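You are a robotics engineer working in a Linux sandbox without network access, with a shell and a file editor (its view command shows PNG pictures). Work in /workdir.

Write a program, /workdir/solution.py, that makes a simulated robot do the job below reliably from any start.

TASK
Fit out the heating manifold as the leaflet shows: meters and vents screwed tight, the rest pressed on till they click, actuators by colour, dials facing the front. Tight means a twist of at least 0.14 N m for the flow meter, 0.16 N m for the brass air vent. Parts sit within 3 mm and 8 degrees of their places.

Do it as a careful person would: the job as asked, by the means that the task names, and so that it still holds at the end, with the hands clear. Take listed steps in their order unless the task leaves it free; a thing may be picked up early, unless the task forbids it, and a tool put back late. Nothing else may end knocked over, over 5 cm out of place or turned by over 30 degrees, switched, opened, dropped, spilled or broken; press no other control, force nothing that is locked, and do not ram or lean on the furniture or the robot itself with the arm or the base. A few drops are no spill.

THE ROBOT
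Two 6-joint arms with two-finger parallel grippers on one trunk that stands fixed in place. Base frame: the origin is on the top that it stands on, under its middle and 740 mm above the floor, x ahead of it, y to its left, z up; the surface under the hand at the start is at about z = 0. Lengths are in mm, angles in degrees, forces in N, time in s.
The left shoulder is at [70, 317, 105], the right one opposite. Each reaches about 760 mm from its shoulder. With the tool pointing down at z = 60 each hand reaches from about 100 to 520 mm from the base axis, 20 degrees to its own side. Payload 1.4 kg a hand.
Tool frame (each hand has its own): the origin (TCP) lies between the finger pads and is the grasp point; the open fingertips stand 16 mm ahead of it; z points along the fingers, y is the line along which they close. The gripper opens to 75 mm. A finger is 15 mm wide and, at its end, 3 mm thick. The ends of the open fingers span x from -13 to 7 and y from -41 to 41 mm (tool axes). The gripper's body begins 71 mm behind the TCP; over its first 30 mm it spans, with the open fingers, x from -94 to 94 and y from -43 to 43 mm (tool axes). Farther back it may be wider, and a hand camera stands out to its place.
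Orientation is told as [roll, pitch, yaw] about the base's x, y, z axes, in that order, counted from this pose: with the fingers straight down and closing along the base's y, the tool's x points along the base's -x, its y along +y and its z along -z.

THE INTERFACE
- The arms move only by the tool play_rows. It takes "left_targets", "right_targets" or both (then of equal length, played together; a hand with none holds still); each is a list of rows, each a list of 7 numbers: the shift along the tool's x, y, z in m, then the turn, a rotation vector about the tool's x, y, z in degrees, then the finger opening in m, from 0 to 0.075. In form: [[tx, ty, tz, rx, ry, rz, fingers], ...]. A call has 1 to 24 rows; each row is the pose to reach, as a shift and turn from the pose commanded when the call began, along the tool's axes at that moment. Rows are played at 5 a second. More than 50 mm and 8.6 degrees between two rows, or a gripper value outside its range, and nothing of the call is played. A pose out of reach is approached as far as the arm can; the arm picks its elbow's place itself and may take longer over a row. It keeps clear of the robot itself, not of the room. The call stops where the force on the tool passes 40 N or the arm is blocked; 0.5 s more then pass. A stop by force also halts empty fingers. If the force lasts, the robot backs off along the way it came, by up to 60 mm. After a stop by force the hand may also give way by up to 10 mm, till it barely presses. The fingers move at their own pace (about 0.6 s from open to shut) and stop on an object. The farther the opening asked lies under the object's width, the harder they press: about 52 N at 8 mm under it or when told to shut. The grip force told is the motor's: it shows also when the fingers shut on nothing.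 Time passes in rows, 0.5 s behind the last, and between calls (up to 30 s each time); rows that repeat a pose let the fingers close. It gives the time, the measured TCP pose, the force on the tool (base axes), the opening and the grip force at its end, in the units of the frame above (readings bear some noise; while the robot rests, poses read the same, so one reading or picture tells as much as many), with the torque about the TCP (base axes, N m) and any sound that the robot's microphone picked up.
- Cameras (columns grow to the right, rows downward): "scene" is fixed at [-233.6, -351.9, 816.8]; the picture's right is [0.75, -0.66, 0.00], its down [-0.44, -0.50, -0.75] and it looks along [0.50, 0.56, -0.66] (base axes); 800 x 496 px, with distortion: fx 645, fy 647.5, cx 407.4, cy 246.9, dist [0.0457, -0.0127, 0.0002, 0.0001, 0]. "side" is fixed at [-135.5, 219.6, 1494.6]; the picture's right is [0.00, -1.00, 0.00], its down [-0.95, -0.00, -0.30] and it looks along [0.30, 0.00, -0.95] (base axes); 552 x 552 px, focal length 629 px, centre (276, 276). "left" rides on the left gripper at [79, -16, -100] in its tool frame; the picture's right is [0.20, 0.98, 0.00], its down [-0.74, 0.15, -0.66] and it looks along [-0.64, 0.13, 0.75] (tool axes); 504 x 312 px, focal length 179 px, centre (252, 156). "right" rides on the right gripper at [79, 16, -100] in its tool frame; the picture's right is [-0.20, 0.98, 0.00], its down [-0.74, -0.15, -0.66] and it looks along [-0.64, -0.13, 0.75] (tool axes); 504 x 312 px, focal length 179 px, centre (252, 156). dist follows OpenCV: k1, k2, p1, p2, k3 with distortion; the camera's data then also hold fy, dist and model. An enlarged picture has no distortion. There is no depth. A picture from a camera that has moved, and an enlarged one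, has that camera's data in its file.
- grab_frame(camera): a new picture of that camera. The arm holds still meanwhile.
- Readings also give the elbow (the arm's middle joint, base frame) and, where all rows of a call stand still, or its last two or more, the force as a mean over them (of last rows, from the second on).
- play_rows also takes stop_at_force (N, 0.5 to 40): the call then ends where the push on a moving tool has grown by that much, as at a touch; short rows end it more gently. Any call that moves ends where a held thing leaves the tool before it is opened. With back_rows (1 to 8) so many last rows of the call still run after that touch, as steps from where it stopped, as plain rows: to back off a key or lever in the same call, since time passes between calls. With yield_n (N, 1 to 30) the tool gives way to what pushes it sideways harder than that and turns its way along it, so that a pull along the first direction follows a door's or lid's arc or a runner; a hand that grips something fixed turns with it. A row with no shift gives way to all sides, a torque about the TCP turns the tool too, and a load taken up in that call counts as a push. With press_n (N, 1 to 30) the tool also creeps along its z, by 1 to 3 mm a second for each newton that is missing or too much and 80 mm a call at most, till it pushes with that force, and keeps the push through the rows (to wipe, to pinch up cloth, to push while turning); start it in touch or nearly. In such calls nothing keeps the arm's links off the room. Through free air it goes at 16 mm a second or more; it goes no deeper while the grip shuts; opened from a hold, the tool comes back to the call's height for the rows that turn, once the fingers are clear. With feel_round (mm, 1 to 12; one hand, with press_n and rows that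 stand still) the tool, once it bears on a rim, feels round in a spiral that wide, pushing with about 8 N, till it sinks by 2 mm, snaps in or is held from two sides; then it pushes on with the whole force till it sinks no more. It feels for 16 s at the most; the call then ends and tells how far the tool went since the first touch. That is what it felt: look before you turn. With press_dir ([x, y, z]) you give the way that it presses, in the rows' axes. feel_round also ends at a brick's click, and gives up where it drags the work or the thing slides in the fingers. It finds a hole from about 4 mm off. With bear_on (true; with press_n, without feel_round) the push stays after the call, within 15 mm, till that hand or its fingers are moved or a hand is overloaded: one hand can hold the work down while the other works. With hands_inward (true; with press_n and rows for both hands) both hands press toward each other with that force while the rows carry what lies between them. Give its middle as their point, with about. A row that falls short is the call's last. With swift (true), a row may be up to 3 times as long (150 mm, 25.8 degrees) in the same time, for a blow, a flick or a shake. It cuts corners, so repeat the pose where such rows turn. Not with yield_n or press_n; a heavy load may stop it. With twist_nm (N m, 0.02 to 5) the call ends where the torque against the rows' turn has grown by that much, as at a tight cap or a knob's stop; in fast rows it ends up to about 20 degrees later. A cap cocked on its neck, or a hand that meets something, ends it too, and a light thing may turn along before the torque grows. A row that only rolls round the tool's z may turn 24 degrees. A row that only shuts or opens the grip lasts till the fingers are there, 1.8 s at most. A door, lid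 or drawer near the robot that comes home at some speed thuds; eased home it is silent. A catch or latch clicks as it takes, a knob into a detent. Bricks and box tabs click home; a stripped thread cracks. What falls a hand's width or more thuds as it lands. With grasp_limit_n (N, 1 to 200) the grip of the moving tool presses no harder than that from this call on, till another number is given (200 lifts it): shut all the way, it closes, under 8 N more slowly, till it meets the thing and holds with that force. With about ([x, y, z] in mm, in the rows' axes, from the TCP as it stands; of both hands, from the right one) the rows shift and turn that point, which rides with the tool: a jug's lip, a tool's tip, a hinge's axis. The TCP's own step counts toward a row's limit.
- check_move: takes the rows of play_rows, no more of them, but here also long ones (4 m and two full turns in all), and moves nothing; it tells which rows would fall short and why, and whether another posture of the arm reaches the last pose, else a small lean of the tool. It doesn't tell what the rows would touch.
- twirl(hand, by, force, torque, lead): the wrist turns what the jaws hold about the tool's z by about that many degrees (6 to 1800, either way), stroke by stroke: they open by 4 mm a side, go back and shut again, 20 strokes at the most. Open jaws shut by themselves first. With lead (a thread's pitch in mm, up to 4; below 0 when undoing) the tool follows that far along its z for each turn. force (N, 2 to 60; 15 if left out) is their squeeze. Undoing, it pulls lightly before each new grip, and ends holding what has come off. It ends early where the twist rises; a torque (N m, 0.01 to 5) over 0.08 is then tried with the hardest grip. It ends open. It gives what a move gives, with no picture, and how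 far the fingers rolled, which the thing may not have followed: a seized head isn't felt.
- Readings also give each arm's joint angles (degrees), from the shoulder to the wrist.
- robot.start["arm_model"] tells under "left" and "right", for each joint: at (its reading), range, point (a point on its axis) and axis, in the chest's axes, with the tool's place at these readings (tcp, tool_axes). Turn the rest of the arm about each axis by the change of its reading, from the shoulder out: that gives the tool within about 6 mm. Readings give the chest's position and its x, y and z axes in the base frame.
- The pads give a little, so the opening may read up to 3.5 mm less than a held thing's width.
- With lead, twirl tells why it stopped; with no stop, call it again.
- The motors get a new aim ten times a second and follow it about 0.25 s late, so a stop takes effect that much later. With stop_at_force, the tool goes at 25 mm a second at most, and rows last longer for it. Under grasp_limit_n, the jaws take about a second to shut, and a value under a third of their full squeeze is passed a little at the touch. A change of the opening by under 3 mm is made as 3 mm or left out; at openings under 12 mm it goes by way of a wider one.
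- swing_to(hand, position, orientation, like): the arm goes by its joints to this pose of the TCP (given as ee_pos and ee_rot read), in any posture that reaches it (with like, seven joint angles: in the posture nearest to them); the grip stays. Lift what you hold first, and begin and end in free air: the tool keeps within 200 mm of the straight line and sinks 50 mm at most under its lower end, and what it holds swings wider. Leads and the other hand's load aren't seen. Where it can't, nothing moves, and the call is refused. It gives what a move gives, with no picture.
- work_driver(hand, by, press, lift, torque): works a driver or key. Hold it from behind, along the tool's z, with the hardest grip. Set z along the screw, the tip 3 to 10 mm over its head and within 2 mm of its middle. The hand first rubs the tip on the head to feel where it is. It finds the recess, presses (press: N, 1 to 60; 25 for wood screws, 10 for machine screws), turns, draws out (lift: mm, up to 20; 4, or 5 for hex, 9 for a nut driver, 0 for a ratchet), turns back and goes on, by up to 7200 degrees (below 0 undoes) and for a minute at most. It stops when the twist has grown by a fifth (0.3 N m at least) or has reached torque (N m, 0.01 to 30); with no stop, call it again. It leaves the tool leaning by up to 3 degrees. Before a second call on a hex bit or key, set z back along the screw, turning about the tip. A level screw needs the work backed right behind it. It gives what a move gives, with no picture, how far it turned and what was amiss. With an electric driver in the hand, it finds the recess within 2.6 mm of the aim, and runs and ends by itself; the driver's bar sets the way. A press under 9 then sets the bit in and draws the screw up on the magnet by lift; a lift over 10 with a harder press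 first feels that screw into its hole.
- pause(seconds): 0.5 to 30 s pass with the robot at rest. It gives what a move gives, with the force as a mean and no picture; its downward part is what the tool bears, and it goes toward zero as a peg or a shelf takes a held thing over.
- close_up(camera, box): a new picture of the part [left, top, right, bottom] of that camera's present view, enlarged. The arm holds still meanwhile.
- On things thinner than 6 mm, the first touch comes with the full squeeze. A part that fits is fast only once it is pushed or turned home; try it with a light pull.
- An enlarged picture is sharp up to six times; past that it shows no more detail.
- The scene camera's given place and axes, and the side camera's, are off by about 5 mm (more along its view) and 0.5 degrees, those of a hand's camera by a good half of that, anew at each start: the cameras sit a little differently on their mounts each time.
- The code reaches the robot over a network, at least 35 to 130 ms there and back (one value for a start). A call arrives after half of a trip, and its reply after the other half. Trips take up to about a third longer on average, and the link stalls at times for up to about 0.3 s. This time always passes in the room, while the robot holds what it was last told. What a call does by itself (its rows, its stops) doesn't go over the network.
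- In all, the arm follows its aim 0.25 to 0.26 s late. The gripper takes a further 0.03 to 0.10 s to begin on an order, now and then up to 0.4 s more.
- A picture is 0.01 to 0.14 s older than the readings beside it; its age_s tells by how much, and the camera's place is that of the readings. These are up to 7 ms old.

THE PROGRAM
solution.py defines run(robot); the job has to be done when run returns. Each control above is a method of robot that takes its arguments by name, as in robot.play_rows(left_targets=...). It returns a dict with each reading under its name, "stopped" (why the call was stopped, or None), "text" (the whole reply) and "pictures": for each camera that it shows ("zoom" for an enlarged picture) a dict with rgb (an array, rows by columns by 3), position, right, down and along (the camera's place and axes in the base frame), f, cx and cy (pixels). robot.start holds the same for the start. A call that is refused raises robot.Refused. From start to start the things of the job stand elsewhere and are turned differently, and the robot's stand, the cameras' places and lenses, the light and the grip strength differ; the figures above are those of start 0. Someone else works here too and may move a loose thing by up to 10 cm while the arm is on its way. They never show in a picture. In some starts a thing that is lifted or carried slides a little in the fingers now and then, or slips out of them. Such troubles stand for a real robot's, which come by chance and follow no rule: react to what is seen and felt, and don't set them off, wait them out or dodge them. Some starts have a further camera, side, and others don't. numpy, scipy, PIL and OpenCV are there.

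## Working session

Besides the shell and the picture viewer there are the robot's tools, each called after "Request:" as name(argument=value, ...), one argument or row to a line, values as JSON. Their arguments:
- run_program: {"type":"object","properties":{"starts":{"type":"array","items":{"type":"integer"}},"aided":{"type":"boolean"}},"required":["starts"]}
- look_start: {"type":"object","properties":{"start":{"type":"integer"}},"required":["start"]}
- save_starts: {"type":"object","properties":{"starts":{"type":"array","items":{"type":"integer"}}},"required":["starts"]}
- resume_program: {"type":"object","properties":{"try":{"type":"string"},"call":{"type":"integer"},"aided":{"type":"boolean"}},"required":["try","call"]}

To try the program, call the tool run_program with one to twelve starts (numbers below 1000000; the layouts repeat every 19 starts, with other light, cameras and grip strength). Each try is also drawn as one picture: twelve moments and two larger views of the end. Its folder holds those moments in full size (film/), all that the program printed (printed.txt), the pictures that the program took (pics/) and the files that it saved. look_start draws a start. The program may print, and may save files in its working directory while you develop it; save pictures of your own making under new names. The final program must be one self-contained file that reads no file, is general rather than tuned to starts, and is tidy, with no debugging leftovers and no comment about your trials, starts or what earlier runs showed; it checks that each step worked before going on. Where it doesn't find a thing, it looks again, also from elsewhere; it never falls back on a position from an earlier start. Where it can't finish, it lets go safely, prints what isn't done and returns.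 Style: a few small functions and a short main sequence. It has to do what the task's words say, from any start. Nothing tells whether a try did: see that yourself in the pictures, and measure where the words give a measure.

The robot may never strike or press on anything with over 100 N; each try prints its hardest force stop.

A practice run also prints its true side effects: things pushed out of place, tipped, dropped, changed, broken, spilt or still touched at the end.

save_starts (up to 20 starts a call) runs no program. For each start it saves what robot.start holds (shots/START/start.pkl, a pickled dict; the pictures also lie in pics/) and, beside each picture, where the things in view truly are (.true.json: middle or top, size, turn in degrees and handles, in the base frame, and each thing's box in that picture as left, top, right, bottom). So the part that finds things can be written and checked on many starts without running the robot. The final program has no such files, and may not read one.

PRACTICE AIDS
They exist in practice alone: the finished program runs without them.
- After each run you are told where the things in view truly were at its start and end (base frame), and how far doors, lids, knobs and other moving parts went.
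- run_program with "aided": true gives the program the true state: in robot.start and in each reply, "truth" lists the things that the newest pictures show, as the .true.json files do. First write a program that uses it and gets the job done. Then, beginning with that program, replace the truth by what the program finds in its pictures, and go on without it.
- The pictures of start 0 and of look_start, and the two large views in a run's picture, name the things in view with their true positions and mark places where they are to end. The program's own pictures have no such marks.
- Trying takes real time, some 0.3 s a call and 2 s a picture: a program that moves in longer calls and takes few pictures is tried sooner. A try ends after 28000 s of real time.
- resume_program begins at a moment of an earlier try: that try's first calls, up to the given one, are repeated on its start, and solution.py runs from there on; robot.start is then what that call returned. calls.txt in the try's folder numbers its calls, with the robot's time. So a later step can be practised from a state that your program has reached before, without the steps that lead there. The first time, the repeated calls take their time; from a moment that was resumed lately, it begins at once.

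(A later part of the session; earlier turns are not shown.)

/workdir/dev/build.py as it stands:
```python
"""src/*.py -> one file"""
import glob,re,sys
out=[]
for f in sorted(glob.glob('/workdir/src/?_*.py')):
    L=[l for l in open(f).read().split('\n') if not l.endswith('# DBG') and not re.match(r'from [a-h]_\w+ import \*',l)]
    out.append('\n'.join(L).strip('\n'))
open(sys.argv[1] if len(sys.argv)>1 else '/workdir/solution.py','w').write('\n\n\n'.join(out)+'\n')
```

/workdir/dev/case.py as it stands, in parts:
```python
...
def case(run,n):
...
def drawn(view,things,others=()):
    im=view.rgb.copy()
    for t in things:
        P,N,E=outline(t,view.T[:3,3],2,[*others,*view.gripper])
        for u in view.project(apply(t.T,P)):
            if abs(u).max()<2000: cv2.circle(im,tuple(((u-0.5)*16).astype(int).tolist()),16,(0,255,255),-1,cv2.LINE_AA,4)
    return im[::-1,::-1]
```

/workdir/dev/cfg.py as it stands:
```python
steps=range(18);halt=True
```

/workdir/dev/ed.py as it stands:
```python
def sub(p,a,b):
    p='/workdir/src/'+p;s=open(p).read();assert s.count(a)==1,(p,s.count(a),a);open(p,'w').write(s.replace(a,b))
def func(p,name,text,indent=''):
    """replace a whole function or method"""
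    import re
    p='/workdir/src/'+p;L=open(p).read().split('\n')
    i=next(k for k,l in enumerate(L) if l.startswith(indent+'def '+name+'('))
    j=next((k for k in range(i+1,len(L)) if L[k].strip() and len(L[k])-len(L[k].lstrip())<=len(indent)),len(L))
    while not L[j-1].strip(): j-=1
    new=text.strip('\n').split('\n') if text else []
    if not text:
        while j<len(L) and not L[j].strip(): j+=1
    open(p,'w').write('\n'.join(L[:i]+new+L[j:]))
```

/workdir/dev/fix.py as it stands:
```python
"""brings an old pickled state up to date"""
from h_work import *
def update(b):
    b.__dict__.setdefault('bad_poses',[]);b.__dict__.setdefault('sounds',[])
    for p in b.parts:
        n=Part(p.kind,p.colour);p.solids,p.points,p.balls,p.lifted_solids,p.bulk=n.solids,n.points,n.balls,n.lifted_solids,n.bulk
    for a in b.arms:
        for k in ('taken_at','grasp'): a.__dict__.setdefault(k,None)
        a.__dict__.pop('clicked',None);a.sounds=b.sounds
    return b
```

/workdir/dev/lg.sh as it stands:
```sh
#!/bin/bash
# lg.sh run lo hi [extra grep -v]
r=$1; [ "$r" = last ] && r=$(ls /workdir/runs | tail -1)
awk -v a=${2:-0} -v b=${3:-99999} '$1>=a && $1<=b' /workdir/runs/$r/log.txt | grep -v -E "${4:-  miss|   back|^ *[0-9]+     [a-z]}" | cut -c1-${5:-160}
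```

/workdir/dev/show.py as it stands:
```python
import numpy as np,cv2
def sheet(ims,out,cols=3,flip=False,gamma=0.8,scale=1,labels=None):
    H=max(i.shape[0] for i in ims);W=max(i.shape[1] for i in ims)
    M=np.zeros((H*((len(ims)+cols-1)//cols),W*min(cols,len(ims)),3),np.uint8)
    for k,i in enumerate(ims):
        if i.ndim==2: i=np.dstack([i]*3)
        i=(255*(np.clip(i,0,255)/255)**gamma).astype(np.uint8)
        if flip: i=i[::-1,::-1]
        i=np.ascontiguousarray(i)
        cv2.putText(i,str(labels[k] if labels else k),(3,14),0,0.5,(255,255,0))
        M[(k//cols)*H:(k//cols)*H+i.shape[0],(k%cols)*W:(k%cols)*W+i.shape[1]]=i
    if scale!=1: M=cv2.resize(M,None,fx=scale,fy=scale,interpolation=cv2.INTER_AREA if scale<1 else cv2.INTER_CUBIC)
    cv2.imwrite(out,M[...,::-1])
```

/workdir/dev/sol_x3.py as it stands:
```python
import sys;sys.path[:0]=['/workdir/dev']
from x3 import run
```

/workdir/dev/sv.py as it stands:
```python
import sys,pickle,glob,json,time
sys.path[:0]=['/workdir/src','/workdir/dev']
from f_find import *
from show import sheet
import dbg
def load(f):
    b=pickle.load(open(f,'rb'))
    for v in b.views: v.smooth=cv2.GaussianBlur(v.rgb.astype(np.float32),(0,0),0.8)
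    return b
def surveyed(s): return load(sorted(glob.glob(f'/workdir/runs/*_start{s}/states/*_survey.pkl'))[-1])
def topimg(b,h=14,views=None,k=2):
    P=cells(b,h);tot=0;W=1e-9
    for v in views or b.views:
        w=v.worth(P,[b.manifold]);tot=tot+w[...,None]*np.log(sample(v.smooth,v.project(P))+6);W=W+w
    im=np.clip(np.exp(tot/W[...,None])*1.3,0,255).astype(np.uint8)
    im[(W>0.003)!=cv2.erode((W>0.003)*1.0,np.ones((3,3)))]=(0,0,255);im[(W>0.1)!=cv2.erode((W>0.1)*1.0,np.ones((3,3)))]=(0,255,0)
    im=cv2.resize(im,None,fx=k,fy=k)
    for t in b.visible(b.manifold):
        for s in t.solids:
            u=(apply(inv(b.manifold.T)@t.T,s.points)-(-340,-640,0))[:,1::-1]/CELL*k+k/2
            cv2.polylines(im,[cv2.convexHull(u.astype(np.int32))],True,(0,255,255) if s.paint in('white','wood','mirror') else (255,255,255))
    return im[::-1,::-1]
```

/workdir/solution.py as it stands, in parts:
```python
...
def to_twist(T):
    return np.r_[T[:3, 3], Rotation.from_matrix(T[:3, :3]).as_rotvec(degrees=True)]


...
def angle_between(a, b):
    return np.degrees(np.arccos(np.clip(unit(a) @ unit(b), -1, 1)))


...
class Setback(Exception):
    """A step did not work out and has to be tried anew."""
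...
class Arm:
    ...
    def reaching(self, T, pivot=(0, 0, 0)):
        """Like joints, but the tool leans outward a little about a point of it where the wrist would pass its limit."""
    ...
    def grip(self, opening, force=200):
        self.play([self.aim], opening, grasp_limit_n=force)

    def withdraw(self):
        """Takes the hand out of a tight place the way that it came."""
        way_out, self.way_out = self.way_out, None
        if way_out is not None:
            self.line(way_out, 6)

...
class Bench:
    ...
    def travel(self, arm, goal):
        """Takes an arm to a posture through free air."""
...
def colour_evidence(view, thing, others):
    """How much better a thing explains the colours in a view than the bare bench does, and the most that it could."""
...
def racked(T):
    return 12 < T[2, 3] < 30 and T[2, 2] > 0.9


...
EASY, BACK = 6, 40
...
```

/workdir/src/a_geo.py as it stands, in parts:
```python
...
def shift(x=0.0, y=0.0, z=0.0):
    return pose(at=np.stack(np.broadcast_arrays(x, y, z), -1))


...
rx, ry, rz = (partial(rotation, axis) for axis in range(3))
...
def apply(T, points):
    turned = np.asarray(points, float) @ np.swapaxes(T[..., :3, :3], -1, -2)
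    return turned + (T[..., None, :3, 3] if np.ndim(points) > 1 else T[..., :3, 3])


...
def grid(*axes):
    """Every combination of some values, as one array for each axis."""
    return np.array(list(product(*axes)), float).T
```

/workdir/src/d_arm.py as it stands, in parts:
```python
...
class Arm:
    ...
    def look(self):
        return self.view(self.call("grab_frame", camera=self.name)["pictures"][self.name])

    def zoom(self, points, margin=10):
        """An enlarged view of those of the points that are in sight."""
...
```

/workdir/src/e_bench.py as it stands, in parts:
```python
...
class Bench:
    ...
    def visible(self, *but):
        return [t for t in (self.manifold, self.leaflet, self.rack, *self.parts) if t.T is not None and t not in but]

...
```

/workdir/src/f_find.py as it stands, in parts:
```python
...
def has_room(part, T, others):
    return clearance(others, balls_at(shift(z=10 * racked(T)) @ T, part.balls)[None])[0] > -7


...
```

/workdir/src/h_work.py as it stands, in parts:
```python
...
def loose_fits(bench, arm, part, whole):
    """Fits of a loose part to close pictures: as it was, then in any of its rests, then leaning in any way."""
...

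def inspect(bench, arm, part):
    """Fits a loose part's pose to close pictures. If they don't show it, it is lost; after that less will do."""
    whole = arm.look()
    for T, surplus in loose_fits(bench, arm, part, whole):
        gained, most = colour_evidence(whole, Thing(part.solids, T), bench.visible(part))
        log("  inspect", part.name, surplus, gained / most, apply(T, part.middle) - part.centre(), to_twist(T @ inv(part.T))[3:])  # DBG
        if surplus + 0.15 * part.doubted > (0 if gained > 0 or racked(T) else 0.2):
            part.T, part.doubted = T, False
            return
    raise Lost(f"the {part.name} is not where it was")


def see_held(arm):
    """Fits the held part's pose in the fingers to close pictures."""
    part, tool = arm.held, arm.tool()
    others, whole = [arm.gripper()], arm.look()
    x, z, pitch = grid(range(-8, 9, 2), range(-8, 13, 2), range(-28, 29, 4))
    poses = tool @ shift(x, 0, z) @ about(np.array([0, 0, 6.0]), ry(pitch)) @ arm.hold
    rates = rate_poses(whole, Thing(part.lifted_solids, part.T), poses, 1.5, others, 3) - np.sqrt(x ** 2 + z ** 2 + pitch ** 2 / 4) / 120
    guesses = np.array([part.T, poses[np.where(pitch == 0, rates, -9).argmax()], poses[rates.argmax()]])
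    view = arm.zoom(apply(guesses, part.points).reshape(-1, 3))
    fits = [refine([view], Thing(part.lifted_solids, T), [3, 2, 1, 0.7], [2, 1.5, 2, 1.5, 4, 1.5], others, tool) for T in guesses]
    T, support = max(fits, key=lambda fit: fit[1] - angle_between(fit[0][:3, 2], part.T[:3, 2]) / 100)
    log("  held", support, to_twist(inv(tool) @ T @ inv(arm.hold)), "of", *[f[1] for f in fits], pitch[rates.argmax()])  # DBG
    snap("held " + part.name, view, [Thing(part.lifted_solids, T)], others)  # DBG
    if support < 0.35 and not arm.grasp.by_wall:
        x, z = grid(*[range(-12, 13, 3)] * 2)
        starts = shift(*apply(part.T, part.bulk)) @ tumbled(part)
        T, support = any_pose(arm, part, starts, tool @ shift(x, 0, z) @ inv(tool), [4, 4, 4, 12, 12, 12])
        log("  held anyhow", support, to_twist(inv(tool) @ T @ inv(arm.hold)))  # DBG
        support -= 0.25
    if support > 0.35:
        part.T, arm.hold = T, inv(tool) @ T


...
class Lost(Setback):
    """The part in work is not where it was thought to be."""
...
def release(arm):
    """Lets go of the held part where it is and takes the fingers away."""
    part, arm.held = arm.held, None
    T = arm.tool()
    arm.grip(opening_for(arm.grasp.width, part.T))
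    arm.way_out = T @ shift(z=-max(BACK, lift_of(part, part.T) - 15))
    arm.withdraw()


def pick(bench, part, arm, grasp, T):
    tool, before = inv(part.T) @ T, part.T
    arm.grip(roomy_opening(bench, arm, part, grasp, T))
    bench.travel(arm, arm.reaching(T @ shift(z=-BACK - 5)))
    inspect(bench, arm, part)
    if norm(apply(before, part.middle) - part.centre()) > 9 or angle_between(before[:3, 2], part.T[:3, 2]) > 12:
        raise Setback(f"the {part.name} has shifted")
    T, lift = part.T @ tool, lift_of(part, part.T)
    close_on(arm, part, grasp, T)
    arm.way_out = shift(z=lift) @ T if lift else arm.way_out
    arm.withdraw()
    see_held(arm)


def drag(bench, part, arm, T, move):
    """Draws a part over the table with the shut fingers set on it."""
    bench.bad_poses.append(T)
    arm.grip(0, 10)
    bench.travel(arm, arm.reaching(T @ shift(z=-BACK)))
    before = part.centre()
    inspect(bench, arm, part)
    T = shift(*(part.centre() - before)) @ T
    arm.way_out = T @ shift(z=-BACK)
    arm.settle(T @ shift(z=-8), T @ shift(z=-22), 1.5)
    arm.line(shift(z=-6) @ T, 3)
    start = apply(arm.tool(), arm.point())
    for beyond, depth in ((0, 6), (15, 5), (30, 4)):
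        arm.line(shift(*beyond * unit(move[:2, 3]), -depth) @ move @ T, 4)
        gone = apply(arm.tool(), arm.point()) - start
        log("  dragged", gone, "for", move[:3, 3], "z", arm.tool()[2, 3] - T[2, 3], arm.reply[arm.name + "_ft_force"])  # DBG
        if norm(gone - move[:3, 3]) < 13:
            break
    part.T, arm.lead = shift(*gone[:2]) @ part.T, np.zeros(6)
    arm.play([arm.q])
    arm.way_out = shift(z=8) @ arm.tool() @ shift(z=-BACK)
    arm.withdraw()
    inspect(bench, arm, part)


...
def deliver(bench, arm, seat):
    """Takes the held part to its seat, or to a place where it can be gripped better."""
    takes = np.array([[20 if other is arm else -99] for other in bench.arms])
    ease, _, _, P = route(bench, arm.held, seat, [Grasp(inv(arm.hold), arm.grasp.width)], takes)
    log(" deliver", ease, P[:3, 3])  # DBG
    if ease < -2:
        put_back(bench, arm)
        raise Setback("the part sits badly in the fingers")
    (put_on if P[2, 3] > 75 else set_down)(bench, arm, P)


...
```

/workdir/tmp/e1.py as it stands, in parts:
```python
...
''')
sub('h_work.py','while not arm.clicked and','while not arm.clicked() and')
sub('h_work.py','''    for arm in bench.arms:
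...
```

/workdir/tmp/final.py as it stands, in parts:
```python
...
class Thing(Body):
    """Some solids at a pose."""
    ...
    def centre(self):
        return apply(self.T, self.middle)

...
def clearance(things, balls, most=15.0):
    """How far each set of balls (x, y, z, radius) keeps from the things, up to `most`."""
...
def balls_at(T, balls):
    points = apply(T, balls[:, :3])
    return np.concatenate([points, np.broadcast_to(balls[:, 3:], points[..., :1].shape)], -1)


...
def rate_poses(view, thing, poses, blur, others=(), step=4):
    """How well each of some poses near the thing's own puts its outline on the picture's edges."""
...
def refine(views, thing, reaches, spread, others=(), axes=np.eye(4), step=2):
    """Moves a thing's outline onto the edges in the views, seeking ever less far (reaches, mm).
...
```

View /workdir/tmp/s.png

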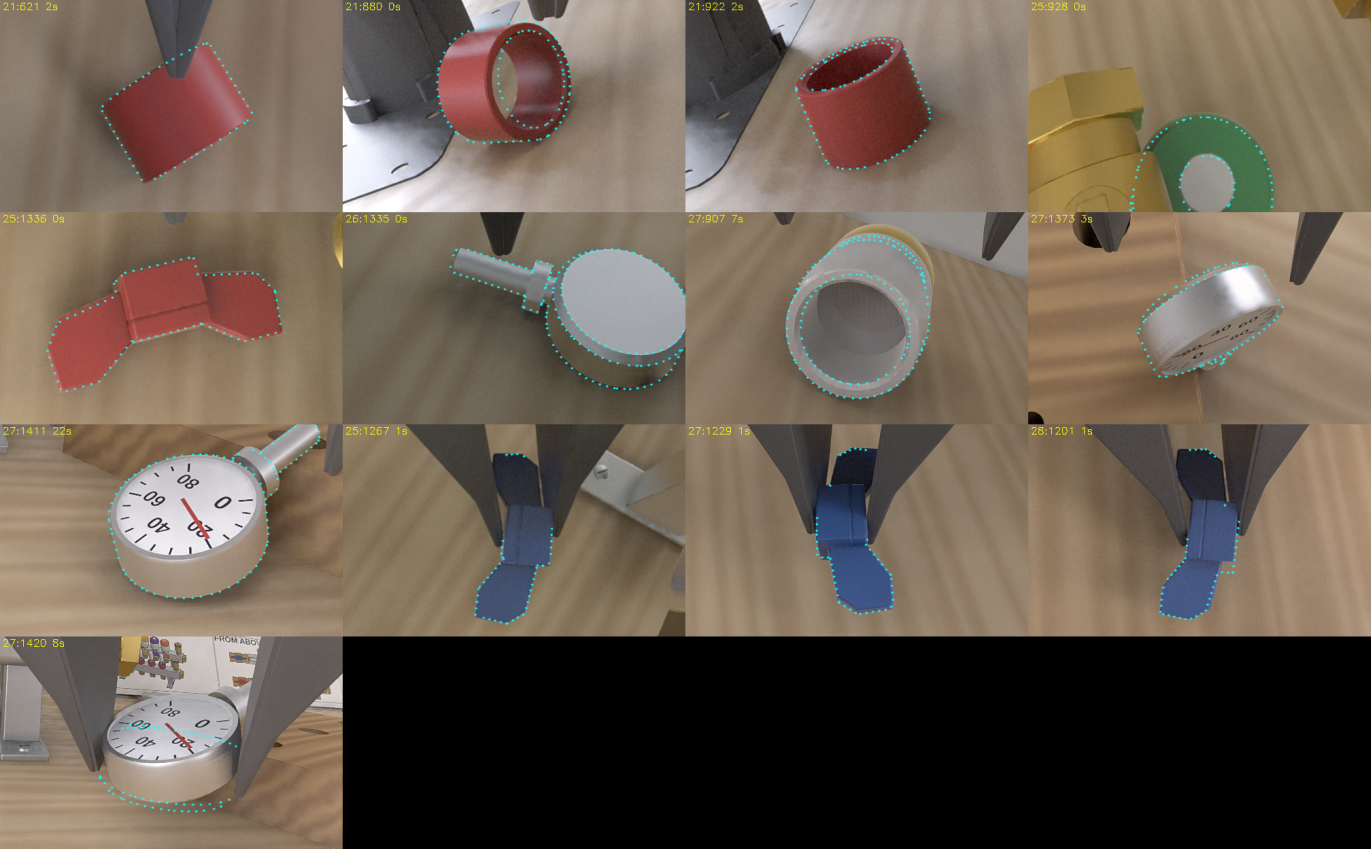

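```bash
cd /workdir; cat > tmp/w4.py <<'E'
import sys;sys.path[:0]=['/workdir/dev']
from case import *
from show import sheet
b,arm,part,line=case('045_start27',1482);whole=arm.look();things=b.visible(part)
print(part.centre(),whole.T[:3,3])
turns=rz(np.arange(0,360,6))@ry(-90)@shift(*-part.bulk);place,eye=apply(part.T,part.bulk),whole.T[:3,3]
h=-apply(turns,part.points)[...,2].min(1);x,y=place[:2,None]+0.6*np.outer((eye-place)[:2],h-place[2])/(eye-place)[2]
off=shift(*grid(*[np.arange(-70,70,3.5)]*2));R=[]
for T in shift(x,y,h)@turns:
    s=rate_poses(whole,Thing(part.solids,T),off@T,2,whole.gripper,3);R.append((s.max(),off[s.argmax()]@T,off[s.argmax()][:2,3]))
R.sort(key=lambda r:-r[0]);ims=[]
for s,T,o in R[:3]:
    T2,su=refine([arm.zoom()],Thing(part.solids,T),[5,4,3,2,1.5,1,.7],[4,4,3,.3,.3,12],[*things,*whole.gripper])
    print(round(s,2),o,has_room(part,T,things),su,[(getattr(t,'name','x'),clearance([t],balls_at(T,part.balls)[None])[0].round()) for t in things if clearance([t],balls_at(T,part.balls)[None])[0]<10]);ims.append(drawn(arm.zoom(),[Thing(part.solids,T2)]))
sheet(ims,'/workdir/tmp/s.png',3,gamma=.7,scale=.7)
E
python tmp/w4.py
```

```text
[426.7 -13.4  35.5] [314.   20.7 179.1]
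0.62 [ 3.5 -3.5] False 0.7983193277310925 [('dial', np.float64(-11.0))]
0.61 [ 3.5 -3.5] False 0.7966101694915254 [('dial', np.float64(-11.0))]
0.58 [ 3.5 -3.5] False 0.7983193277310925 [('dial', np.float64(-11.0))]
```

View /workdir/tmp/s.png

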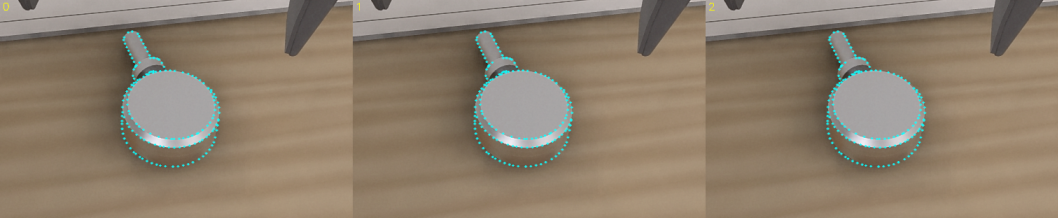

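```bash
cd /workdir; cat > tmp/e2.py <<'E'
import sys;sys.path[:0]=['/workdir/dev']
from ed import *
func('h_work.py','inspect','''
def inspect(bench, arm, part):
    """Fits a loose part's pose to close pictures, and tells whether it has hardly changed.

    If they don't show the part, it is lost; after that a poorer fit will do.
    """
    whole = arm.look()
    for T, surplus in loose_fits(bench, arm, part, whole):
        gained, most = colour_evidence(whole, Thing(part.solids, T), bench.visible(part))
        log("  inspect", part.name, surplus, gained / most, apply(T, part.middle) - part.centre(), to_twist(T @ inv(part.T))[3:])  # DBG
        if surplus + 0.1 * part.doubted > (0 if gained > 0 or racked(T) else 0.2):
            moved, turned = norm(apply(T, part.middle) - part.centre()), norm(to_twist(T @ inv(part.T))[3:])
            part.T, part.doubted = T, False
            return moved < 9 and turned < 13
    raise Lost(f"the {part.name} is not where it was")
''')
sub('h_work.py','''        support -= 0.25
    if support > 0.35:
        part.T, arm.hold = T, inv(tool) @ T
''','''        if support > 0.6:
            part.T, arm.hold = T, inv(tool) @ T
            raise Setback(f"the {part.name} has turned in the fingers")
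''')
sub('h_work.py','''    if support < 0.35 and not arm.grasp.by_wall:''','''    if support > 0.35:
        part.T, arm.hold = T, inv(tool) @ T
    elif not arm.grasp.by_wall:''')
sub('h_work.py','''    tool, before = inv(part.T) @ T, part.T
''','''    tool = inv(part.T) @ T
''')
sub('h_work.py','''    inspect(bench, arm, part)
    if norm(apply(before, part.middle) - part.centre()) > 9 or angle_between(before[:3, 2], part.T[:3, 2]) > 12:
        raise Setback(f"the {part.name} has shifted")
''','''    if not inspect(bench, arm, part):
        return
''')
sub('h_work.py','''    arm.withdraw()
    see_held(arm)


def drag''','''    arm.withdraw()


def drag''')
sub('h_work.py','''    takes = np.array([[20 if other is arm else -99] for other in bench.arms])
''','''    see_held(arm)
    takes = np.array([[20 if other is arm else -99] for other in bench.arms])
''')
sub('h_work.py','''    bench.bad_poses.append(T)
    arm.grip(0, 10)
    bench.travel(arm, arm.reaching(T @ shift(z=-BACK)))
    before = part.centre()
    inspect(bench, arm, part)
    T = shift''','''    bench.bad_poses.append(T)
    arm.grip(0, 10)
    bench.travel(arm, arm.reaching(T @ shift(z=-BACK)))
    before = part.centre()
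    if not inspect(bench, arm, part):
        return bench.bad_poses.pop()
    T = shift''')
E
python tmp/e2.py; echo "only=[16,17];halt=False" > dev/cfg.py; cp dev/sol_x3.py solution.py; python dev/build.py tmp/sol.py; python -c "
import sys;sys.path[:0]=['tmp'];import sol"; rm -rf runs/0[0-3]*/pics runs/04[0-3]*/pics
```

```text
(no output)
```

Request:
run_program(
  starts=[46,45,44,41,39,42],
  aided=true,
)

```text
start 46: the program ran to its end; ended at 1518 s after 561 calls; force stops 0; side effects: none; picture: runs/047_start46/film.png
truly, at the start (base frame, mm): flow meter middle [127.0, -4.0, 53.0], turned -61.0 degrees; flow meter middle [160.0, -62.0, 53.0], turned -61.0 degrees; flow meter middle [192.0, -119.0, 53.0], turned -61.0 degrees; flow meter middle [183.0, 27.0, 53.0], turned -61.0 degrees; red locking collar middle [420.0, 640.0, 11.0], turned 53.0 degrees; red locking collar middle [181.0, 363.0, 11.0], turned -170.0 degrees; red locking collar middle [154.0, 627.0, 11.0], turned 26.0 degrees; red locking collar middle [497.0, 663.0, 11.0], turned 173.0 degrees; brass air vent middle [215.0, -30.0, 52.0], turned -61.0 degrees; brass air vent middle [248.0, -88.0, 52.0], turned -61.0 degrees; green actuator middle [469.0, 400.0, 26.0], turned -74.0 degrees; yellow actuator middle [435.0, 766.0, 21.0], turned 76.0 degrees; purple actuator middle [464.0, 552.0, 21.0], turned 90.0 degrees; orange actuator middle [370.0, 566.0, 26.0], turned -89.0 degrees; red valve handle middle [270.0, 578.0, 9.0], turned 73.0 degrees; blue valve handle middle [575.0, 318.0, 9.0], turned -116.0 degrees
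truly, at the end (base frame, mm): flow meter middle [127.0, -4.0, 53.0], turned -61.0 degrees; flow meter middle [160.0, -62.0, 53.0], turned -61.0 degrees; flow meter middle [192.0, -119.0, 53.0], turned -61.0 degrees; flow meter middle [183.0, 27.0, 53.0], turned -61.0 degrees; red locking collar middle [420.0, 640.0, 11.0], turned 53.0 degrees; red locking collar middle [181.0, 363.0, 11.0], turned -170.0 degrees; red locking collar middle [154.0, 627.0, 11.0], turned 26.0 degrees; red locking collar middle [497.0, 663.0, 11.0], turned 173.0 degrees; brass air vent middle [215.0, -30.0, 52.0], turned -61.0 degrees; brass air vent middle [248.0, -88.0, 52.0], turned -61.0 degrees; green actuator middle [469.0, 400.0, 26.0], turned -74.0 degrees; yellow actuator middle [430.0, 755.0, 21.0], turned 171.0 degrees; purple actuator middle [464.0, 552.0, 21.0], turned 90.0 degrees; orange actuator middle [370.0, 566.0, 26.0], turned -89.0 degrees; red valve handle middle [270.0, 578.0, 9.0], turned 73.0 degrees; blue valve handle middle [575.0, 318.0, 9.0], turned -116.0 degrees
steps 2 ['16 FAILED'] calls 561 cpu 412 ['202 the dial is not where it was', '225 the dial is not where it was', '249 the dial is not where it was', '272 the dial is not where it was', '301 the dial is not where it was', '328 the dial is not where it was', '350 the dial is not where it was', '380 the dial is not where it was', '421 the dial is not where it was', '445 the dial is not where it was', '470 the dial is not where it was']

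start 45: the program ran to its end; ended at 718 s after 374 calls; force stops 0; side effects: none; picture: runs/047_start45/film.png
truly, at the start (base frame, mm): flow meter middle [336.0, -484.0, 53.0], turned -93.0 degrees; flow meter middle [332.0, -549.0, 53.0], turned -93.0 degrees; flow meter middle [328.0, -615.0, 53.0], turned -93.0 degrees; flow meter middle [399.0, -487.0, 53.0], turned -93.0 degrees; red locking collar middle [380.0, 93.0, 11.0], turned -70.0 degrees; red locking collar middle [138.0, -305.0, 11.0], turned 4.0 degrees; red locking collar middle [604.0, -112.0, 11.0], turned -66.0 degrees; red locking collar middle [119.0, -175.0, 11.0], turned 172.0 degrees; brass air vent middle [396.0, -553.0, 52.0], turned -93.0 degrees; brass air vent middle [392.0, -619.0, 52.0], turned -93.0 degrees; green actuator middle [456.0, -33.0, 26.0], turned -120.0 degrees; yellow actuator middle [313.0, 164.0, 26.0], turned -88.0 degrees; purple actuator middle [458.0, 45.0, 26.0], turned -82.0 degrees; orange actuator middle [385.0, 18.0, 26.0], turned -107.0 degrees; red valve handle middle [245.0, 143.0, 9.0], turned -108.0 degrees; blue valve handle middle [373.0, 284.0, 9.0], turned -163.0 degrees
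truly, at the end (base frame, mm): flow meter middle [336.0, -484.0, 53.0], turned -93.0 degrees; flow meter middle [332.0, -549.0, 53.0], turned -93.0 degrees; flow meter middle [328.0, -615.0, 53.0], turned -93.0 degrees; flow meter middle [399.0, -487.0, 53.0], turned -93.0 degrees; red locking collar middle [380.0, 93.0, 11.0], turned -70.0 degrees; red locking collar middle [138.0, -305.0, 11.0], turned 4.0 degrees; red locking collar middle [604.0, -112.0, 11.0], turned -66.0 degrees; red locking collar middle [119.0, -175.0, 11.0], turned 172.0 degrees; brass air vent middle [396.0, -553.0, 52.0], turned -93.0 degrees; brass air vent middle [392.0, -619.0, 52.0], turned -93.0 degrees; green actuator middle [456.0, -33.0, 26.0], turned -120.0 degrees; yellow actuator middle [313.0, 164.0, 26.0], turned -88.0 degrees; purple actuator middle [458.0, 45.0, 26.0], turned -82.0 degrees; orange actuator middle [385.0, 18.0, 26.0], turned -107.0 degrees; red valve handle middle [245.0, 143.0, 9.0], turned -108.0 degrees; blue valve handle middle [373.0, 284.0, 9.0], turned -163.0 degrees
steps 2 [] calls 374 cpu 74 []

start 44: the program ran to its end; ended at 550 s after 263 calls; force stops 0; side effects: none; picture: runs/047_start44/film.png
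truly, at the start (base frame, mm): flow meter middle [318.0, -493.0, 53.0], turned -108.0 degrees; flow meter middle [298.0, -556.0, 53.0], turned -108.0 degrees; flow meter middle [277.0, -618.0, 53.0], turned -108.0 degrees; flow meter middle [379.0, -512.0, 53.0], turned -108.0 degrees; red locking collar middle [214.0, -112.0, 11.0], turned 81.0 degrees; red locking collar middle [585.0, 43.0, 11.0], turned -17.0 degrees; red locking collar middle [462.0, 259.0, 11.0], turned -32.0 degrees; red locking collar middle [504.0, 51.0, 11.0], turned 32.0 degrees; brass air vent middle [358.0, -575.0, 52.0], turned -108.0 degrees; brass air vent middle [338.0, -638.0, 52.0], turned -108.0 degrees; green actuator middle [322.0, -54.0, 26.0], turned -64.0 degrees; yellow actuator middle [320.0, 271.0, 21.0], turned 54.0 degrees; purple actuator middle [501.0, -27.0, 26.0], turned -124.0 degrees; orange actuator middle [371.0, 134.0, 26.0], turned -119.0 degrees; red valve handle middle [231.0, -259.0, 9.0], turned 15.0 degrees; blue valve handle middle [423.0, -99.0, 9.0], turned 128.0 degrees
truly, at the end (base frame, mm): flow meter middle [318.0, -493.0, 53.0], turned -108.0 degrees; flow meter middle [298.0, -556.0, 53.0], turned -108.0 degrees; flow meter middle [277.0, -618.0, 53.0], turned -108.0 degrees; flow meter middle [379.0, -512.0, 53.0], turned -108.0 degrees; red locking collar middle [214.0, -112.0, 11.0], turned 81.0 degrees; red locking collar middle [585.0, 43.0, 11.0], turned -17.0 degrees; red locking collar middle [462.0, 259.0, 11.0], turned -32.0 degrees; red locking collar middle [504.0, 51.0, 11.0], turned 32.0 degrees; brass air vent middle [358.0, -575.0, 52.0], turned -108.0 degrees; brass air vent middle [338.0, -638.0, 52.0], turned -108.0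 degrees; green actuator middle [322.0, -54.0, 26.0], turned -64.0 degrees; yellow actuator middle [320.0, 271.0, 21.0], turned 54.0 degrees; purple actuator middle [501.0, -27.0, 26.0], turned -124.0 degrees; orange actuator middle [371.0, 134.0, 26.0], turned -119.0 degrees; red valve handle middle [231.0, -259.0, 9.0], turned 15.0 degrees; blue valve handle middle [423.0, -99.0, 9.0], turned 128.0 degrees
steps 2 [] calls 263 cpu 47 []

start 41: the program ran to its end; ended at 1650 s after 727 calls; force stops 0; side effects: none; picture: runs/047_start41/film.png
truly, at the start (base frame, mm): flow meter middle [265.0, -436.0, 53.0], turned -100.0 degrees; flow meter middle [254.0, -501.0, 53.0], turned -100.0 degrees; flow meter middle [243.0, -566.0, 53.0], turned -100.0 degrees; flow meter middle [328.0, -446.0, 53.0], turned -100.0 degrees; red locking collar middle [190.0, 170.0, 11.0], turned -164.0 degrees; red locking collar middle [430.0, 252.0, 11.0], turned -125.0 degrees; red locking collar middle [251.0, 337.0, 11.0], turned 164.0 degrees; red locking collar middle [181.0, -12.0, 11.0], turned 35.0 degrees; brass air vent middle [317.0, -512.0, 52.0], turned -100.0 degrees; brass air vent middle [306.0, -577.0, 52.0], turned -100.0 degrees; green actuator middle [271.0, 113.0, 26.0], turned -61.0 degrees; yellow actuator middle [323.0, 283.0, 21.0], turned -17.0 degrees; purple actuator middle [478.0, 60.0, 26.0], turned -101.0 degrees; orange actuator middle [508.0, 201.0, 26.0], turned -52.0 degrees; red valve handle middle [156.0, 352.0, 9.0], turned 105.0 degrees; blue valve handle middle [545.0, -119.0, 9.0], turned 20.0 degrees
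truly, at the end (base frame, mm): flow meter middle [265.0, -436.0, 53.0], turned -100.0 degrees; flow meter middle [254.0, -501.0, 53.0], turned -100.0 degrees; flow meter middle [243.0, -566.0, 53.0], turned -100.0 degrees; flow meter middle [328.0, -446.0, 53.0], turned -100.0 degrees; red locking collar middle [190.0, 170.0, 11.0], turned -164.0 degrees; red locking collar middle [430.0, 252.0, 11.0], turned -125.0 degrees; red locking collar middle [251.0, 337.0, 11.0], turned 164.0 degrees; brass air vent middle [317.0, -512.0, 52.0], turned -100.0 degrees; brass air vent middle [306.0, -577.0, 52.0], turned -100.0 degrees; green actuator middle [271.0, 113.0, 26.0], turned -61.0 degrees; yellow actuator middle [323.0, 283.0, 21.0], turned -17.0 degrees; orange actuator middle [508.0, 201.0, 26.0], turned -52.0 degrees; red valve handle middle [156.0, 352.0, 9.0], turned 105.0 degrees; blue valve handle middle [545.0, -119.0, 9.0], turned 20.0 degrees; dial thermometer middle [375.0, -28.0, 162.0], turned -165.0 degrees; dial thermometer middle [281.0, -353.0, 7.0], turned -57.0 degrees
steps 2 ['16 FAILED', '17 FAILED'] calls 727 cpu 278 ['249 a pose is out of reach', '263 a pose is out of reach', '277 a pose is out of reach', '291 a pose is out of reach', '305 a pose is out of reach', '321 a pose is out of reach', '335 a pose is out of reach', '351 a pose is out of reach', '365 a pose is out of reach', '381 a pose is out of reach', '395 a pose is out of reach', '410 stopped in row 22 (left hand): the arm was blo', '422 the fingers missed the dial', '456 the dial is out of reach']

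start 39: the program ran to its end; ended at 633 s after 309 calls; force stops 0; side effects: none; picture: runs/047_start39/film.png
truly, at the start (base frame, mm): flow meter middle [313.0, 130.0, 53.0], turned -107.0 degrees; flow meter middle [294.0, 67.0, 53.0], turned -107.0 degrees; flow meter middle [274.0, 4.0, 53.0], turned -107.0 degrees; flow meter middle [374.0, 111.0, 53.0], turned -107.0 degrees; red locking collar middle [296.0, 691.0, 11.0], turned -148.0 degrees; red locking collar middle [125.0, 426.0, 11.0], turned 54.0 degrees; red locking collar middle [226.0, 485.0, 11.0], turned -59.0 degrees; red locking collar middle [186.0, 767.0, 11.0], turned -169.0 degrees; brass air vent middle [355.0, 48.0, 52.0], turned -107.0 degrees; brass air vent middle [336.0, -15.0, 52.0], turned -107.0 degrees; green actuator middle [322.0, 517.0, 26.0], turned -56.0 degrees; yellow actuator middle [384.0, 804.0, 21.0], turned -3.0 degrees; purple actuator middle [445.0, 557.0, 21.0], turned 51.0 degrees; orange actuator middle [448.0, 659.0, 26.0], turned -78.0 degrees; red valve handle middle [536.0, 404.0, 9.0], turned -78.0 degrees; blue valve handle middle [87.0, 620.0, 9.0], turned -126.0 degrees
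truly, at the end (base frame, mm): flow meter middle [313.0, 130.0, 53.0], turned -107.0 degrees; flow meter middle [294.0, 67.0, 53.0], turned -107.0 degrees; flow meter middle [274.0, 4.0, 53.0], turned -107.0 degrees; flow meter middle [374.0, 111.0, 53.0], turned -107.0 degrees; red locking collar middle [296.0, 691.0, 11.0], turned -148.0 degrees; red locking collar middle [125.0, 426.0, 11.0], turned 54.0 degrees; red locking collar middle [226.0, 485.0, 11.0], turned -59.0 degrees; red locking collar middle [186.0, 767.0, 11.0], turned -169.0 degrees; brass air vent middle [355.0, 48.0, 52.0], turned -107.0 degrees; brass air vent middle [336.0, -15.0, 52.0], turned -107.0 degrees; green actuator middle [322.0, 517.0, 26.0], turned -56.0 degrees; yellow actuator middle [384.0, 804.0, 21.0], turned -3.0 degrees; purple actuator middle [445.0, 557.0, 21.0], turned 51.0 degrees; orange actuator middle [448.0, 659.0, 26.0], turned -78.0 degrees; red valve handle middle [536.0, 404.0, 9.0], turned -78.0 degrees; blue valve handle middle [87.0, 620.0, 9.0], turned -126.0 degrees
steps 2 [] calls 309 cpu 48 []

start 42: the program ran to its end; ended at 649 s after 336 calls; force stops 1, the hardest at 40 N; side effects: none; picture: runs/047_start42/film.png
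truly, at the start (base frame, mm): flow meter middle [271.0, -240.0, 53.0], turned -96.0 degrees; flow meter middle [264.0, -305.0, 53.0], turned -96.0 degrees; flow meter middle [257.0, -371.0, 53.0], turned -96.0 degrees; flow meter middle [334.0, -246.0, 53.0], turned -96.0 degrees; red locking collar middle [103.0, 119.0, 11.0], turned -7.0 degrees; red locking collar middle [122.0, 372.0, 11.0], turned 120.0 degrees; red locking collar middle [446.0, 363.0, 11.0], turned 126.0 degrees; red locking collar middle [676.0, 324.0, 11.0], turned 119.0 degrees; brass air vent middle [328.0, -312.0, 52.0], turned -96.0 degrees; brass air vent middle [321.0, -377.0, 52.0], turned -96.0 degrees; green actuator middle [353.0, 279.0, 26.0], turned -112.0 degrees; yellow actuator middle [374.0, 435.0, 21.0], turned -69.0 degrees; purple actuator middle [464.0, 293.0, 21.0], turned -12.0 degrees; orange actuator middle [338.0, 365.0, 26.0], turned -88.0 degrees; red valve handle middle [484.0, 67.0, 9.0], turned -25.0 degrees; blue valve handle middle [454.0, 230.0, 9.0], turned 3.0 degrees
truly, at the end (base frame, mm): flow meter middle [271.0, -240.0, 53.0], turned -96.0 degrees; flow meter middle [264.0, -305.0, 53.0], turned -96.0 degrees; flow meter middle [257.0, -371.0, 53.0], turned -96.0 degrees; flow meter middle [334.0, -246.0, 53.0], turned -96.0 degrees; red locking collar middle [103.0, 119.0, 11.0], turned -7.0 degrees; red locking collar middle [122.0, 372.0, 11.0], turned 120.0 degrees; red locking collar middle [446.0, 363.0, 11.0], turned 126.0 degrees; red locking collar middle [676.0, 324.0, 11.0], turned 119.0 degrees; brass air vent middle [328.0, -312.0, 52.0], turned -96.0 degrees; brass air vent middle [321.0, -377.0, 52.0], turned -96.0 degrees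; green actuator middle [353.0, 279.0, 26.0], turned -112.0 degrees; yellow actuator middle [374.0, 435.0, 21.0], turned -69.0 degrees; purple actuator middle [464.0, 293.0, 21.0], turned -12.0 degrees; orange actuator middle [338.0, 365.0, 26.0], turned -88.0 degrees; red valve handle middle [484.0, 67.0, 9.0], turned -25.0 degrees; blue valve handle middle [454.0, 230.0, 9.0], turned 3.0 degrees
steps 2 [] calls 336 cpu 51 ['191 the dial does not face the front', '292 stopped in row 4 (left hand): the force on the', '314 the dial does not face the front']
```

```bash
cd /workdir; grep -h -E "check dial|TRUTH" runs/047_*/log.txt | cut -c1-190; dev/lg.sh 047_start46 0 260 | grep -E "dial" | cut -c1-130 | tail -32
```

```text
 206   check dial 0.54 [-0.1 -0.2  0.5 -0.1  0.5  0.8] thought 0.51 print 11.25
 206   TRUTH dial ['flow meter', 'flow meter', 'flow meter', 'flow meter', 'red locking collar', 'red locking collar', 'red locking collar', 'red locking collar', 'brass air vent', 'brass ai
 307   check dial 0.61 [ 0.5  0.  -1.   0.4 -0.4 -4.7] thought 0.36 print 10.94
 307   TRUTH dial ['flow meter', 'flow meter', 'flow meter', 'flow meter', 'red locking collar', 'red locking collar', 'red locking collar', 'red locking collar', 'brass air vent', 'brass ai
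 191   check dial 0.54 [ 0.4  0.3 -0.5 -0.2 -0.5 -5.2] thought -0.01 print 10.28
 191   TRUTH dial ['flow meter', 'flow meter', 'flow meter', 'flow meter', 'red locking collar', 'red locking collar', 'red locking collar', 'red locking collar', 'brass air vent', 'brass ai
 211   check dial 0.57 [ 0.3  0.3 -0.6 -0.1 -0.5 -1. ] thought -0.90 print 10.14
 211   TRUTH dial ['flow meter', 'flow meter', 'flow meter', 'flow meter', 'red locking collar', 'red locking collar', 'red locking collar', 'red locking collar', 'brass air vent', 'brass ai
 314   check dial 0.51 [ 0.4 -0.  -0.7 -0.1 -0.6 -7.8] thought -0.79 print 9.97
 314   TRUTH dial ['flow meter', 'flow meter', 'flow meter', 'flow meter', 'red locking collar', 'red locking collar', 'red locking collar', 'red locking collar', 'brass air vent', 'brass ai
 334   check dial 0.52 [ 0.4  0.1 -0.7  0.  -0.5 -1.3] thought -0.95 print 10.06
 334   TRUTH dial ['flow meter', 'flow meter', 'flow meter', 'flow meter', 'red locking collar', 'red locking collar', 'red locking collar', 'red locking collar', 'brass air vent', 'brass ai
 185   check dial 0.47 [-0.2  0.1  0.5  0.3  0.3  0.3] thought 0.51 print 11.94
 185   TRUTH dial ['flow meter', 'flow meter', 'flow meter', 'flow meter', 'red locking collar', 'red locking collar', 'red locking collar', 'red locking collar', 'brass air vent', 'brass ai
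 261   check dial 0.57 [-0.3  0.2  0.5  0.1  0.4  0.5] thought 0.69 print 11.44
 261   TRUTH dial ['flow meter', 'flow meter', 'flow meter', 'flow meter', 'red locking collar', 'red locking collar', 'red locking collar', 'red locking collar', 'brass air vent', 'brass ai
 181   check dial 0.60 [ 0.   0.2  0.5 -0.  -0.1  0. ] thought 0.32 print 13.78
 181   TRUTH dial ['flow meter', 'flow meter', 'flow meter', 'flow meter', 'red locking collar', 'red locking collar', 'red locking collar', 'red locking collar', 'brass air vent', 'brass ai
 372   check dial 0.59 [-0.   0.   0.5  0.2  0.1  0.8] thought 1.20 print 14.08
 372   TRUTH dial ['flow meter', 'flow meter', 'flow meter', 'flow meter', 'red locking collar', 'red locking collar', 'red locking collar', 'red locking collar', 'brass air vent', 'brass ai
 559   check dial 0.61 [-0.4 -0.3  0.6  0.1  0.4  0.7] thought 0.81 print 11.61
 559   TRUTH dial ['flow meter', 'flow meter', 'flow meter', 'flow meter', 'red locking collar', 'red locking collar', 'red locking collar', 'red locking collar', 'brass air vent', 'brass ai
 115   found dial [466.  -7.   7.] 229.59
 115   found dial [447. 810.   7.] 194.22
 186   found dial [467.  -7.   8.] 321.91
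 186   found dial [415. 780.  35.] 69.67
 186 == dial
 186  pick dial [415.  779.9  35.3] 9.04 left 19
 190   inspect dial -0.38 0.38 [12.3  1.9  0.5] [0.  0.  5.8]
 192   inspect dial -0.07 -0.99 [123.6 184.  -27.2] [ 93.5  82.3 124.4]
 194   inspect dial 0.29 -0.88 [ 83.   88.9 -20.7] [  3.4 -64.   20.7]
 194  pick dial [498.  868.8  14.6] -102.62 left 6
 198   inspect dial -0.40 -0.95 [-0.7  1.1 -0.3] [ 0.  -0.  -9.4]
 200   inspect dial -0.41 -0.95 [-75.8 -47.4  21.3] [-66.8  28.2  92.7]
 202   inspect dial -0.28 -0.96 [-66.1 -43.6  20.1] [ 107.1   31.7 -124.1]
 202 !! SETBACK the dial is not where it was
 216   found dial [110. 582.   7.] 118.61
 216  pick dial [110.4 581.7   7.2] 8.52 left 20
 221   inspect dial -0.40 -0.83 [ 0.9 -0.4 -0. ] [ 0.   0.  -6.4]
 223   inspect dial -0.21 -0.85 [21.8 45.  27.8] [54.3 79.6 62.6]
 225   inspect dial -0.22 -0.89 [26.5 48.8 28.5] [42.4 82.2 94.4]
 225 !! SETBACK the dial is not where it was
 240   found dial [405. 761.  35.] 71.04
 240  pick dial [404.6 761.   35.4] 6.96 left 4
 245   inspect dial -0.24 -0.58 [ 9.9 -9.8 -0.1] [ 0.  -0.  -1.8]
 247   inspect dial -0.15 0.50 [ 2.4 17.   0.2] [-0.  -0.  92.6]
 249   inspect dial -0.14 0.51 [ 4.5 13.3  0.3] [-10.    6.9  88.6]
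 249 !! SETBACK the dial is not where it was
```

```bash
cd /workdir; dev/lg.sh 047_start41 215 280 | cut -c1-170| head -40; dev/lg.sh 047_start41 395 470 | cut -c1-200 | head -30
```

```text
 221    at [ 0.3  0.2  1.6 -0.7 -0.2 -0. ]
 222   grip 13.10 for 14 57.10
 223   turned [-4.5  5.   7.1  2.3 -0.2 65.1]
 225   turn dial 65.05 -65.05 529.47 6
 230   seat 0.89 [-1.8  0.   0.2]
 239    at [-4.5 -0.2 -2.3  0.2 -0.7 -0.1]
 240   grip 13.10 for 14 57.40
 241   turned [ 3.1  0.8  9.2 -0.5 -0.9  0.3]
 242    push 10 [2.2 1.7 6.7] [-2.2, 2.1, 9.5]
 243    push 17 [-0.4  2.7  1.6] [-0.5, 0.7, 18.6]
 244    push 17 [-0.1  3.8  0.5] [0.0, 1.2, 18.9]
 245   ! play_rows heard: snap
 245    push 23 [ -1.1   4.1 -11.6] [-1.3, 1.8, 22.2]
 249 !! SETBACK a pose is out of reach
 249   turn dial 0.18 -0.18 532.71 6
 253   seat 0.83 [-0.7  1.4 -0.3]
 258    at [-0.9  1.1 -0.4  0.1  0.2 -0.1]
 259   grip 13.10 for 14 57.30
 260   turned [ 0.4 -0.5 -1.9  0.2  0.4  0.5]
 263 !! SETBACK a pose is out of reach
 263   turn dial 0.51 -0.51 532.70 6
 267   seat 0.81 [ 0.4  2.2 -0.1]
 272    at [-3.  -0.9 -2.1  0.2 -0.7  0.4]
 273   grip 13.10 for 14 57.10
 274   turned [-0.6 -1.6  1.  -0.7 -0.1  0.2]
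 277 !! SETBACK a pose is out of reach
 277   turn dial 0.11 -0.11 532.72 6
 395 !! SETBACK a pose is out of reach
 395 == dial
 395   turn dial -0.37 0.37 532.70 6
 399   seat 0.81 [ 0.6  2.4 -0.1]
 404    at [-0.1 -0.5 -0.6  0.3 -0.2  0.1]
 405   grip 13.10 for 14 56.90
 406   turned [89.   0.8 48.1 -0.1  0.3 -0.4]
 408    push 10 [87.3  0.8 46.3] [18.1, -2.2, 7.6]
 409   ! play_rows stopped in row 22 (left hand): the arm was blocked; the commanded pose is now the measured one
 410 !! SETBACK stopped in row 22 (left hand): the arm was blocked; the commanded pose is now the measured one
 412   turn dial 14.43 -14.43 532.48 5
 416   seat 0.86 [-1.  -0.3 -0.5]
 421    at [-0.2  1.1 -0.4 -0.   0.1 -0.2]
 422   grip 0.00 for 14 44.10
 422 !! SETBACK the fingers missed the dial
 448   found dial [ 427. -325.    7.] 88.68
 448  pick dial [ 427.  -325.2    7.2] -102.48 left 16
 448  drag 2.33
 452   inspect dial -0.37 -0.83 [ 7.6 -3.5  0.2] [ 0.   0.  23.7]
 454   inspect dial -0.16 0.65 [ 19.4 -13.   28.9] [-57.4  97.2 108.1]
 456   inspect dial -0.02 0.68 [-32.   50.8  15.7] [126.7  13.1  -5.2]
 456  pick dial [ 395.  -274.4   22.9] -102.56 left 13
 456  drag -3.24
 456 !! SETBACK the dial is out of reach
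```

```bash
cd /workdir; grep -E "^ *(115|186|216|240) +dial \[" runs/047_start46/log.txt | sort -u -k1,1n -k3,6 | awk '{printf "%s; ", $0} END{print ""}' | tr -s ' ' | cut -c1-3000; grep -E "^ *[0-9]+ +dial \[ ?(2[0-2]|19)[0-9]\. +(7|8|9|10)[0-9]\." runs/047_start46/log.txt | sort -u | head; ls runs/047_start46/states | head -3; cat tmp/t1.py
```

```text
 115 dial [ -2. 914. 15.] 0.00 0.00 0; 115 dial [ 626. -318. 15.] 0.00 0.00 0; 115 dial [ 689. -330. 60.] 0.59 0.53 138; 115 dial [15. 62. 15.] 0.00 0.00 0; 115 dial [158. 804. 60.] 0.00 0.00 0; 115 dial [207. 103. 60.] 0.61 0.38 99; 115 dial [434. 788. 15.] 0.51 0.78 380; 115 dial [447. -10. 15.] 0.70 0.65 326; 115 dial [450. 566. 60.] 0.00 0.00 0; 115 dial [466. 425. 60.] 0.00 0.00 0; 115 dial [539. 335. 60.] 0.40 0.08 33; 115 dial [636. 102. 15.] 0.00 0.00 0; 186 dial [ -49. -316. 15.] 0.00 0.00 0; 186 dial [ 599. -315. 15.] 0.00 0.00 0; 186 dial [ 638. -315. 15.] 0.00 0.00 0; 186 dial [ 680. -327. 60.] 0.36 0.32 121; 186 dial [15. 62. 15.] 0.00 0.00 0; 186 dial [207. 103. 60.] 0.61 0.38 99; 186 dial [413. 764. 60.] 0.62 0.56 280; 186 dial [450. -10. 15.] 0.74 0.77 433; 186 dial [450. 569. 60.] 0.00 0.00 0; 186 dial [466. 425. 60.] 0.00 0.00 0; 186 dial [550. 350. 60.] 0.48 0.24 105; 186 dial [636. 102. 15.] 0.00 0.00 0; 216 dial [ 27. 630. 15.] 0.75 0.57 134; 216 dial [ 82. 915. 15.] 0.50 0.54 112; 216 dial [ 94. 423. 15.] 0.39 0.39 292; 216 dial [ 97. 444. 60.] 0.43 0.60 471; 216 dial [104. 888. 15.] 0.63 0.48 103; 216 dial [120. 582. 15.] 0.60 0.83 197; 216 dial [262. 916. 60.] 0.18 0.58 380; 216 dial [422. 764. 60.] 0.45 0.78 309; 216 dial [447. 584. 60.] 0.46 0.69 306; 216 dial [695. 825. 60.] 0.19 0.68 343; 240 dial [ 67. 423. 60.] 0.41 0.58 240; 240 dial [-55. 245. 15.] 0.00 0.00 0; 240 dial [-57. 557. 60.]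 0.13 0.66 23; 240 dial [-57. 620. 60.] 0.24 0.22 91; 240 dial [392. 746. 60.] 0.62 0.69 287; 240 dial [399. 578. 60.] 0.61 0.58 282; 240 dial [417. 593. 15.] 0.00 0.00 0; 240 dial [492. 566. 15.] 0.00 0.00 0; 240 dial [705. 600. 15.] 0.00 0.00 0; 240 dial [707. 195. 15.] 0.00 0.00 0; 
 115     dial [207. 103.  60.] 0.61 0.38 99
 186     dial [207. 103.  60.] 0.61 0.38 99
 497     dial [201.  75.  60.] 0.00 0.00 0
0186_dial.pkl
0186_survey.pkl
0194_dial.pkl
import sys;sys.path[:0]=['dev','tmp']
from sv import *
import fix
ims=[]
for s in map(int,sys.argv[1:]):
    F=[f for f in sorted(glob.glob('/workdir/runs/*/states/*_survey.pkl')) if int(f.split('start')[1].split('/')[0])%19==s]
    b=load(F[-1]);b.parts=pickle.load(open(f'tmp/L{s}.pkl','rb')).parts;ims.append(topimg(b,8,k=2))
sheet(ims,'tmp/s.png',2,labels=sys.argv[1:],gamma=0.8,scale=1)
```

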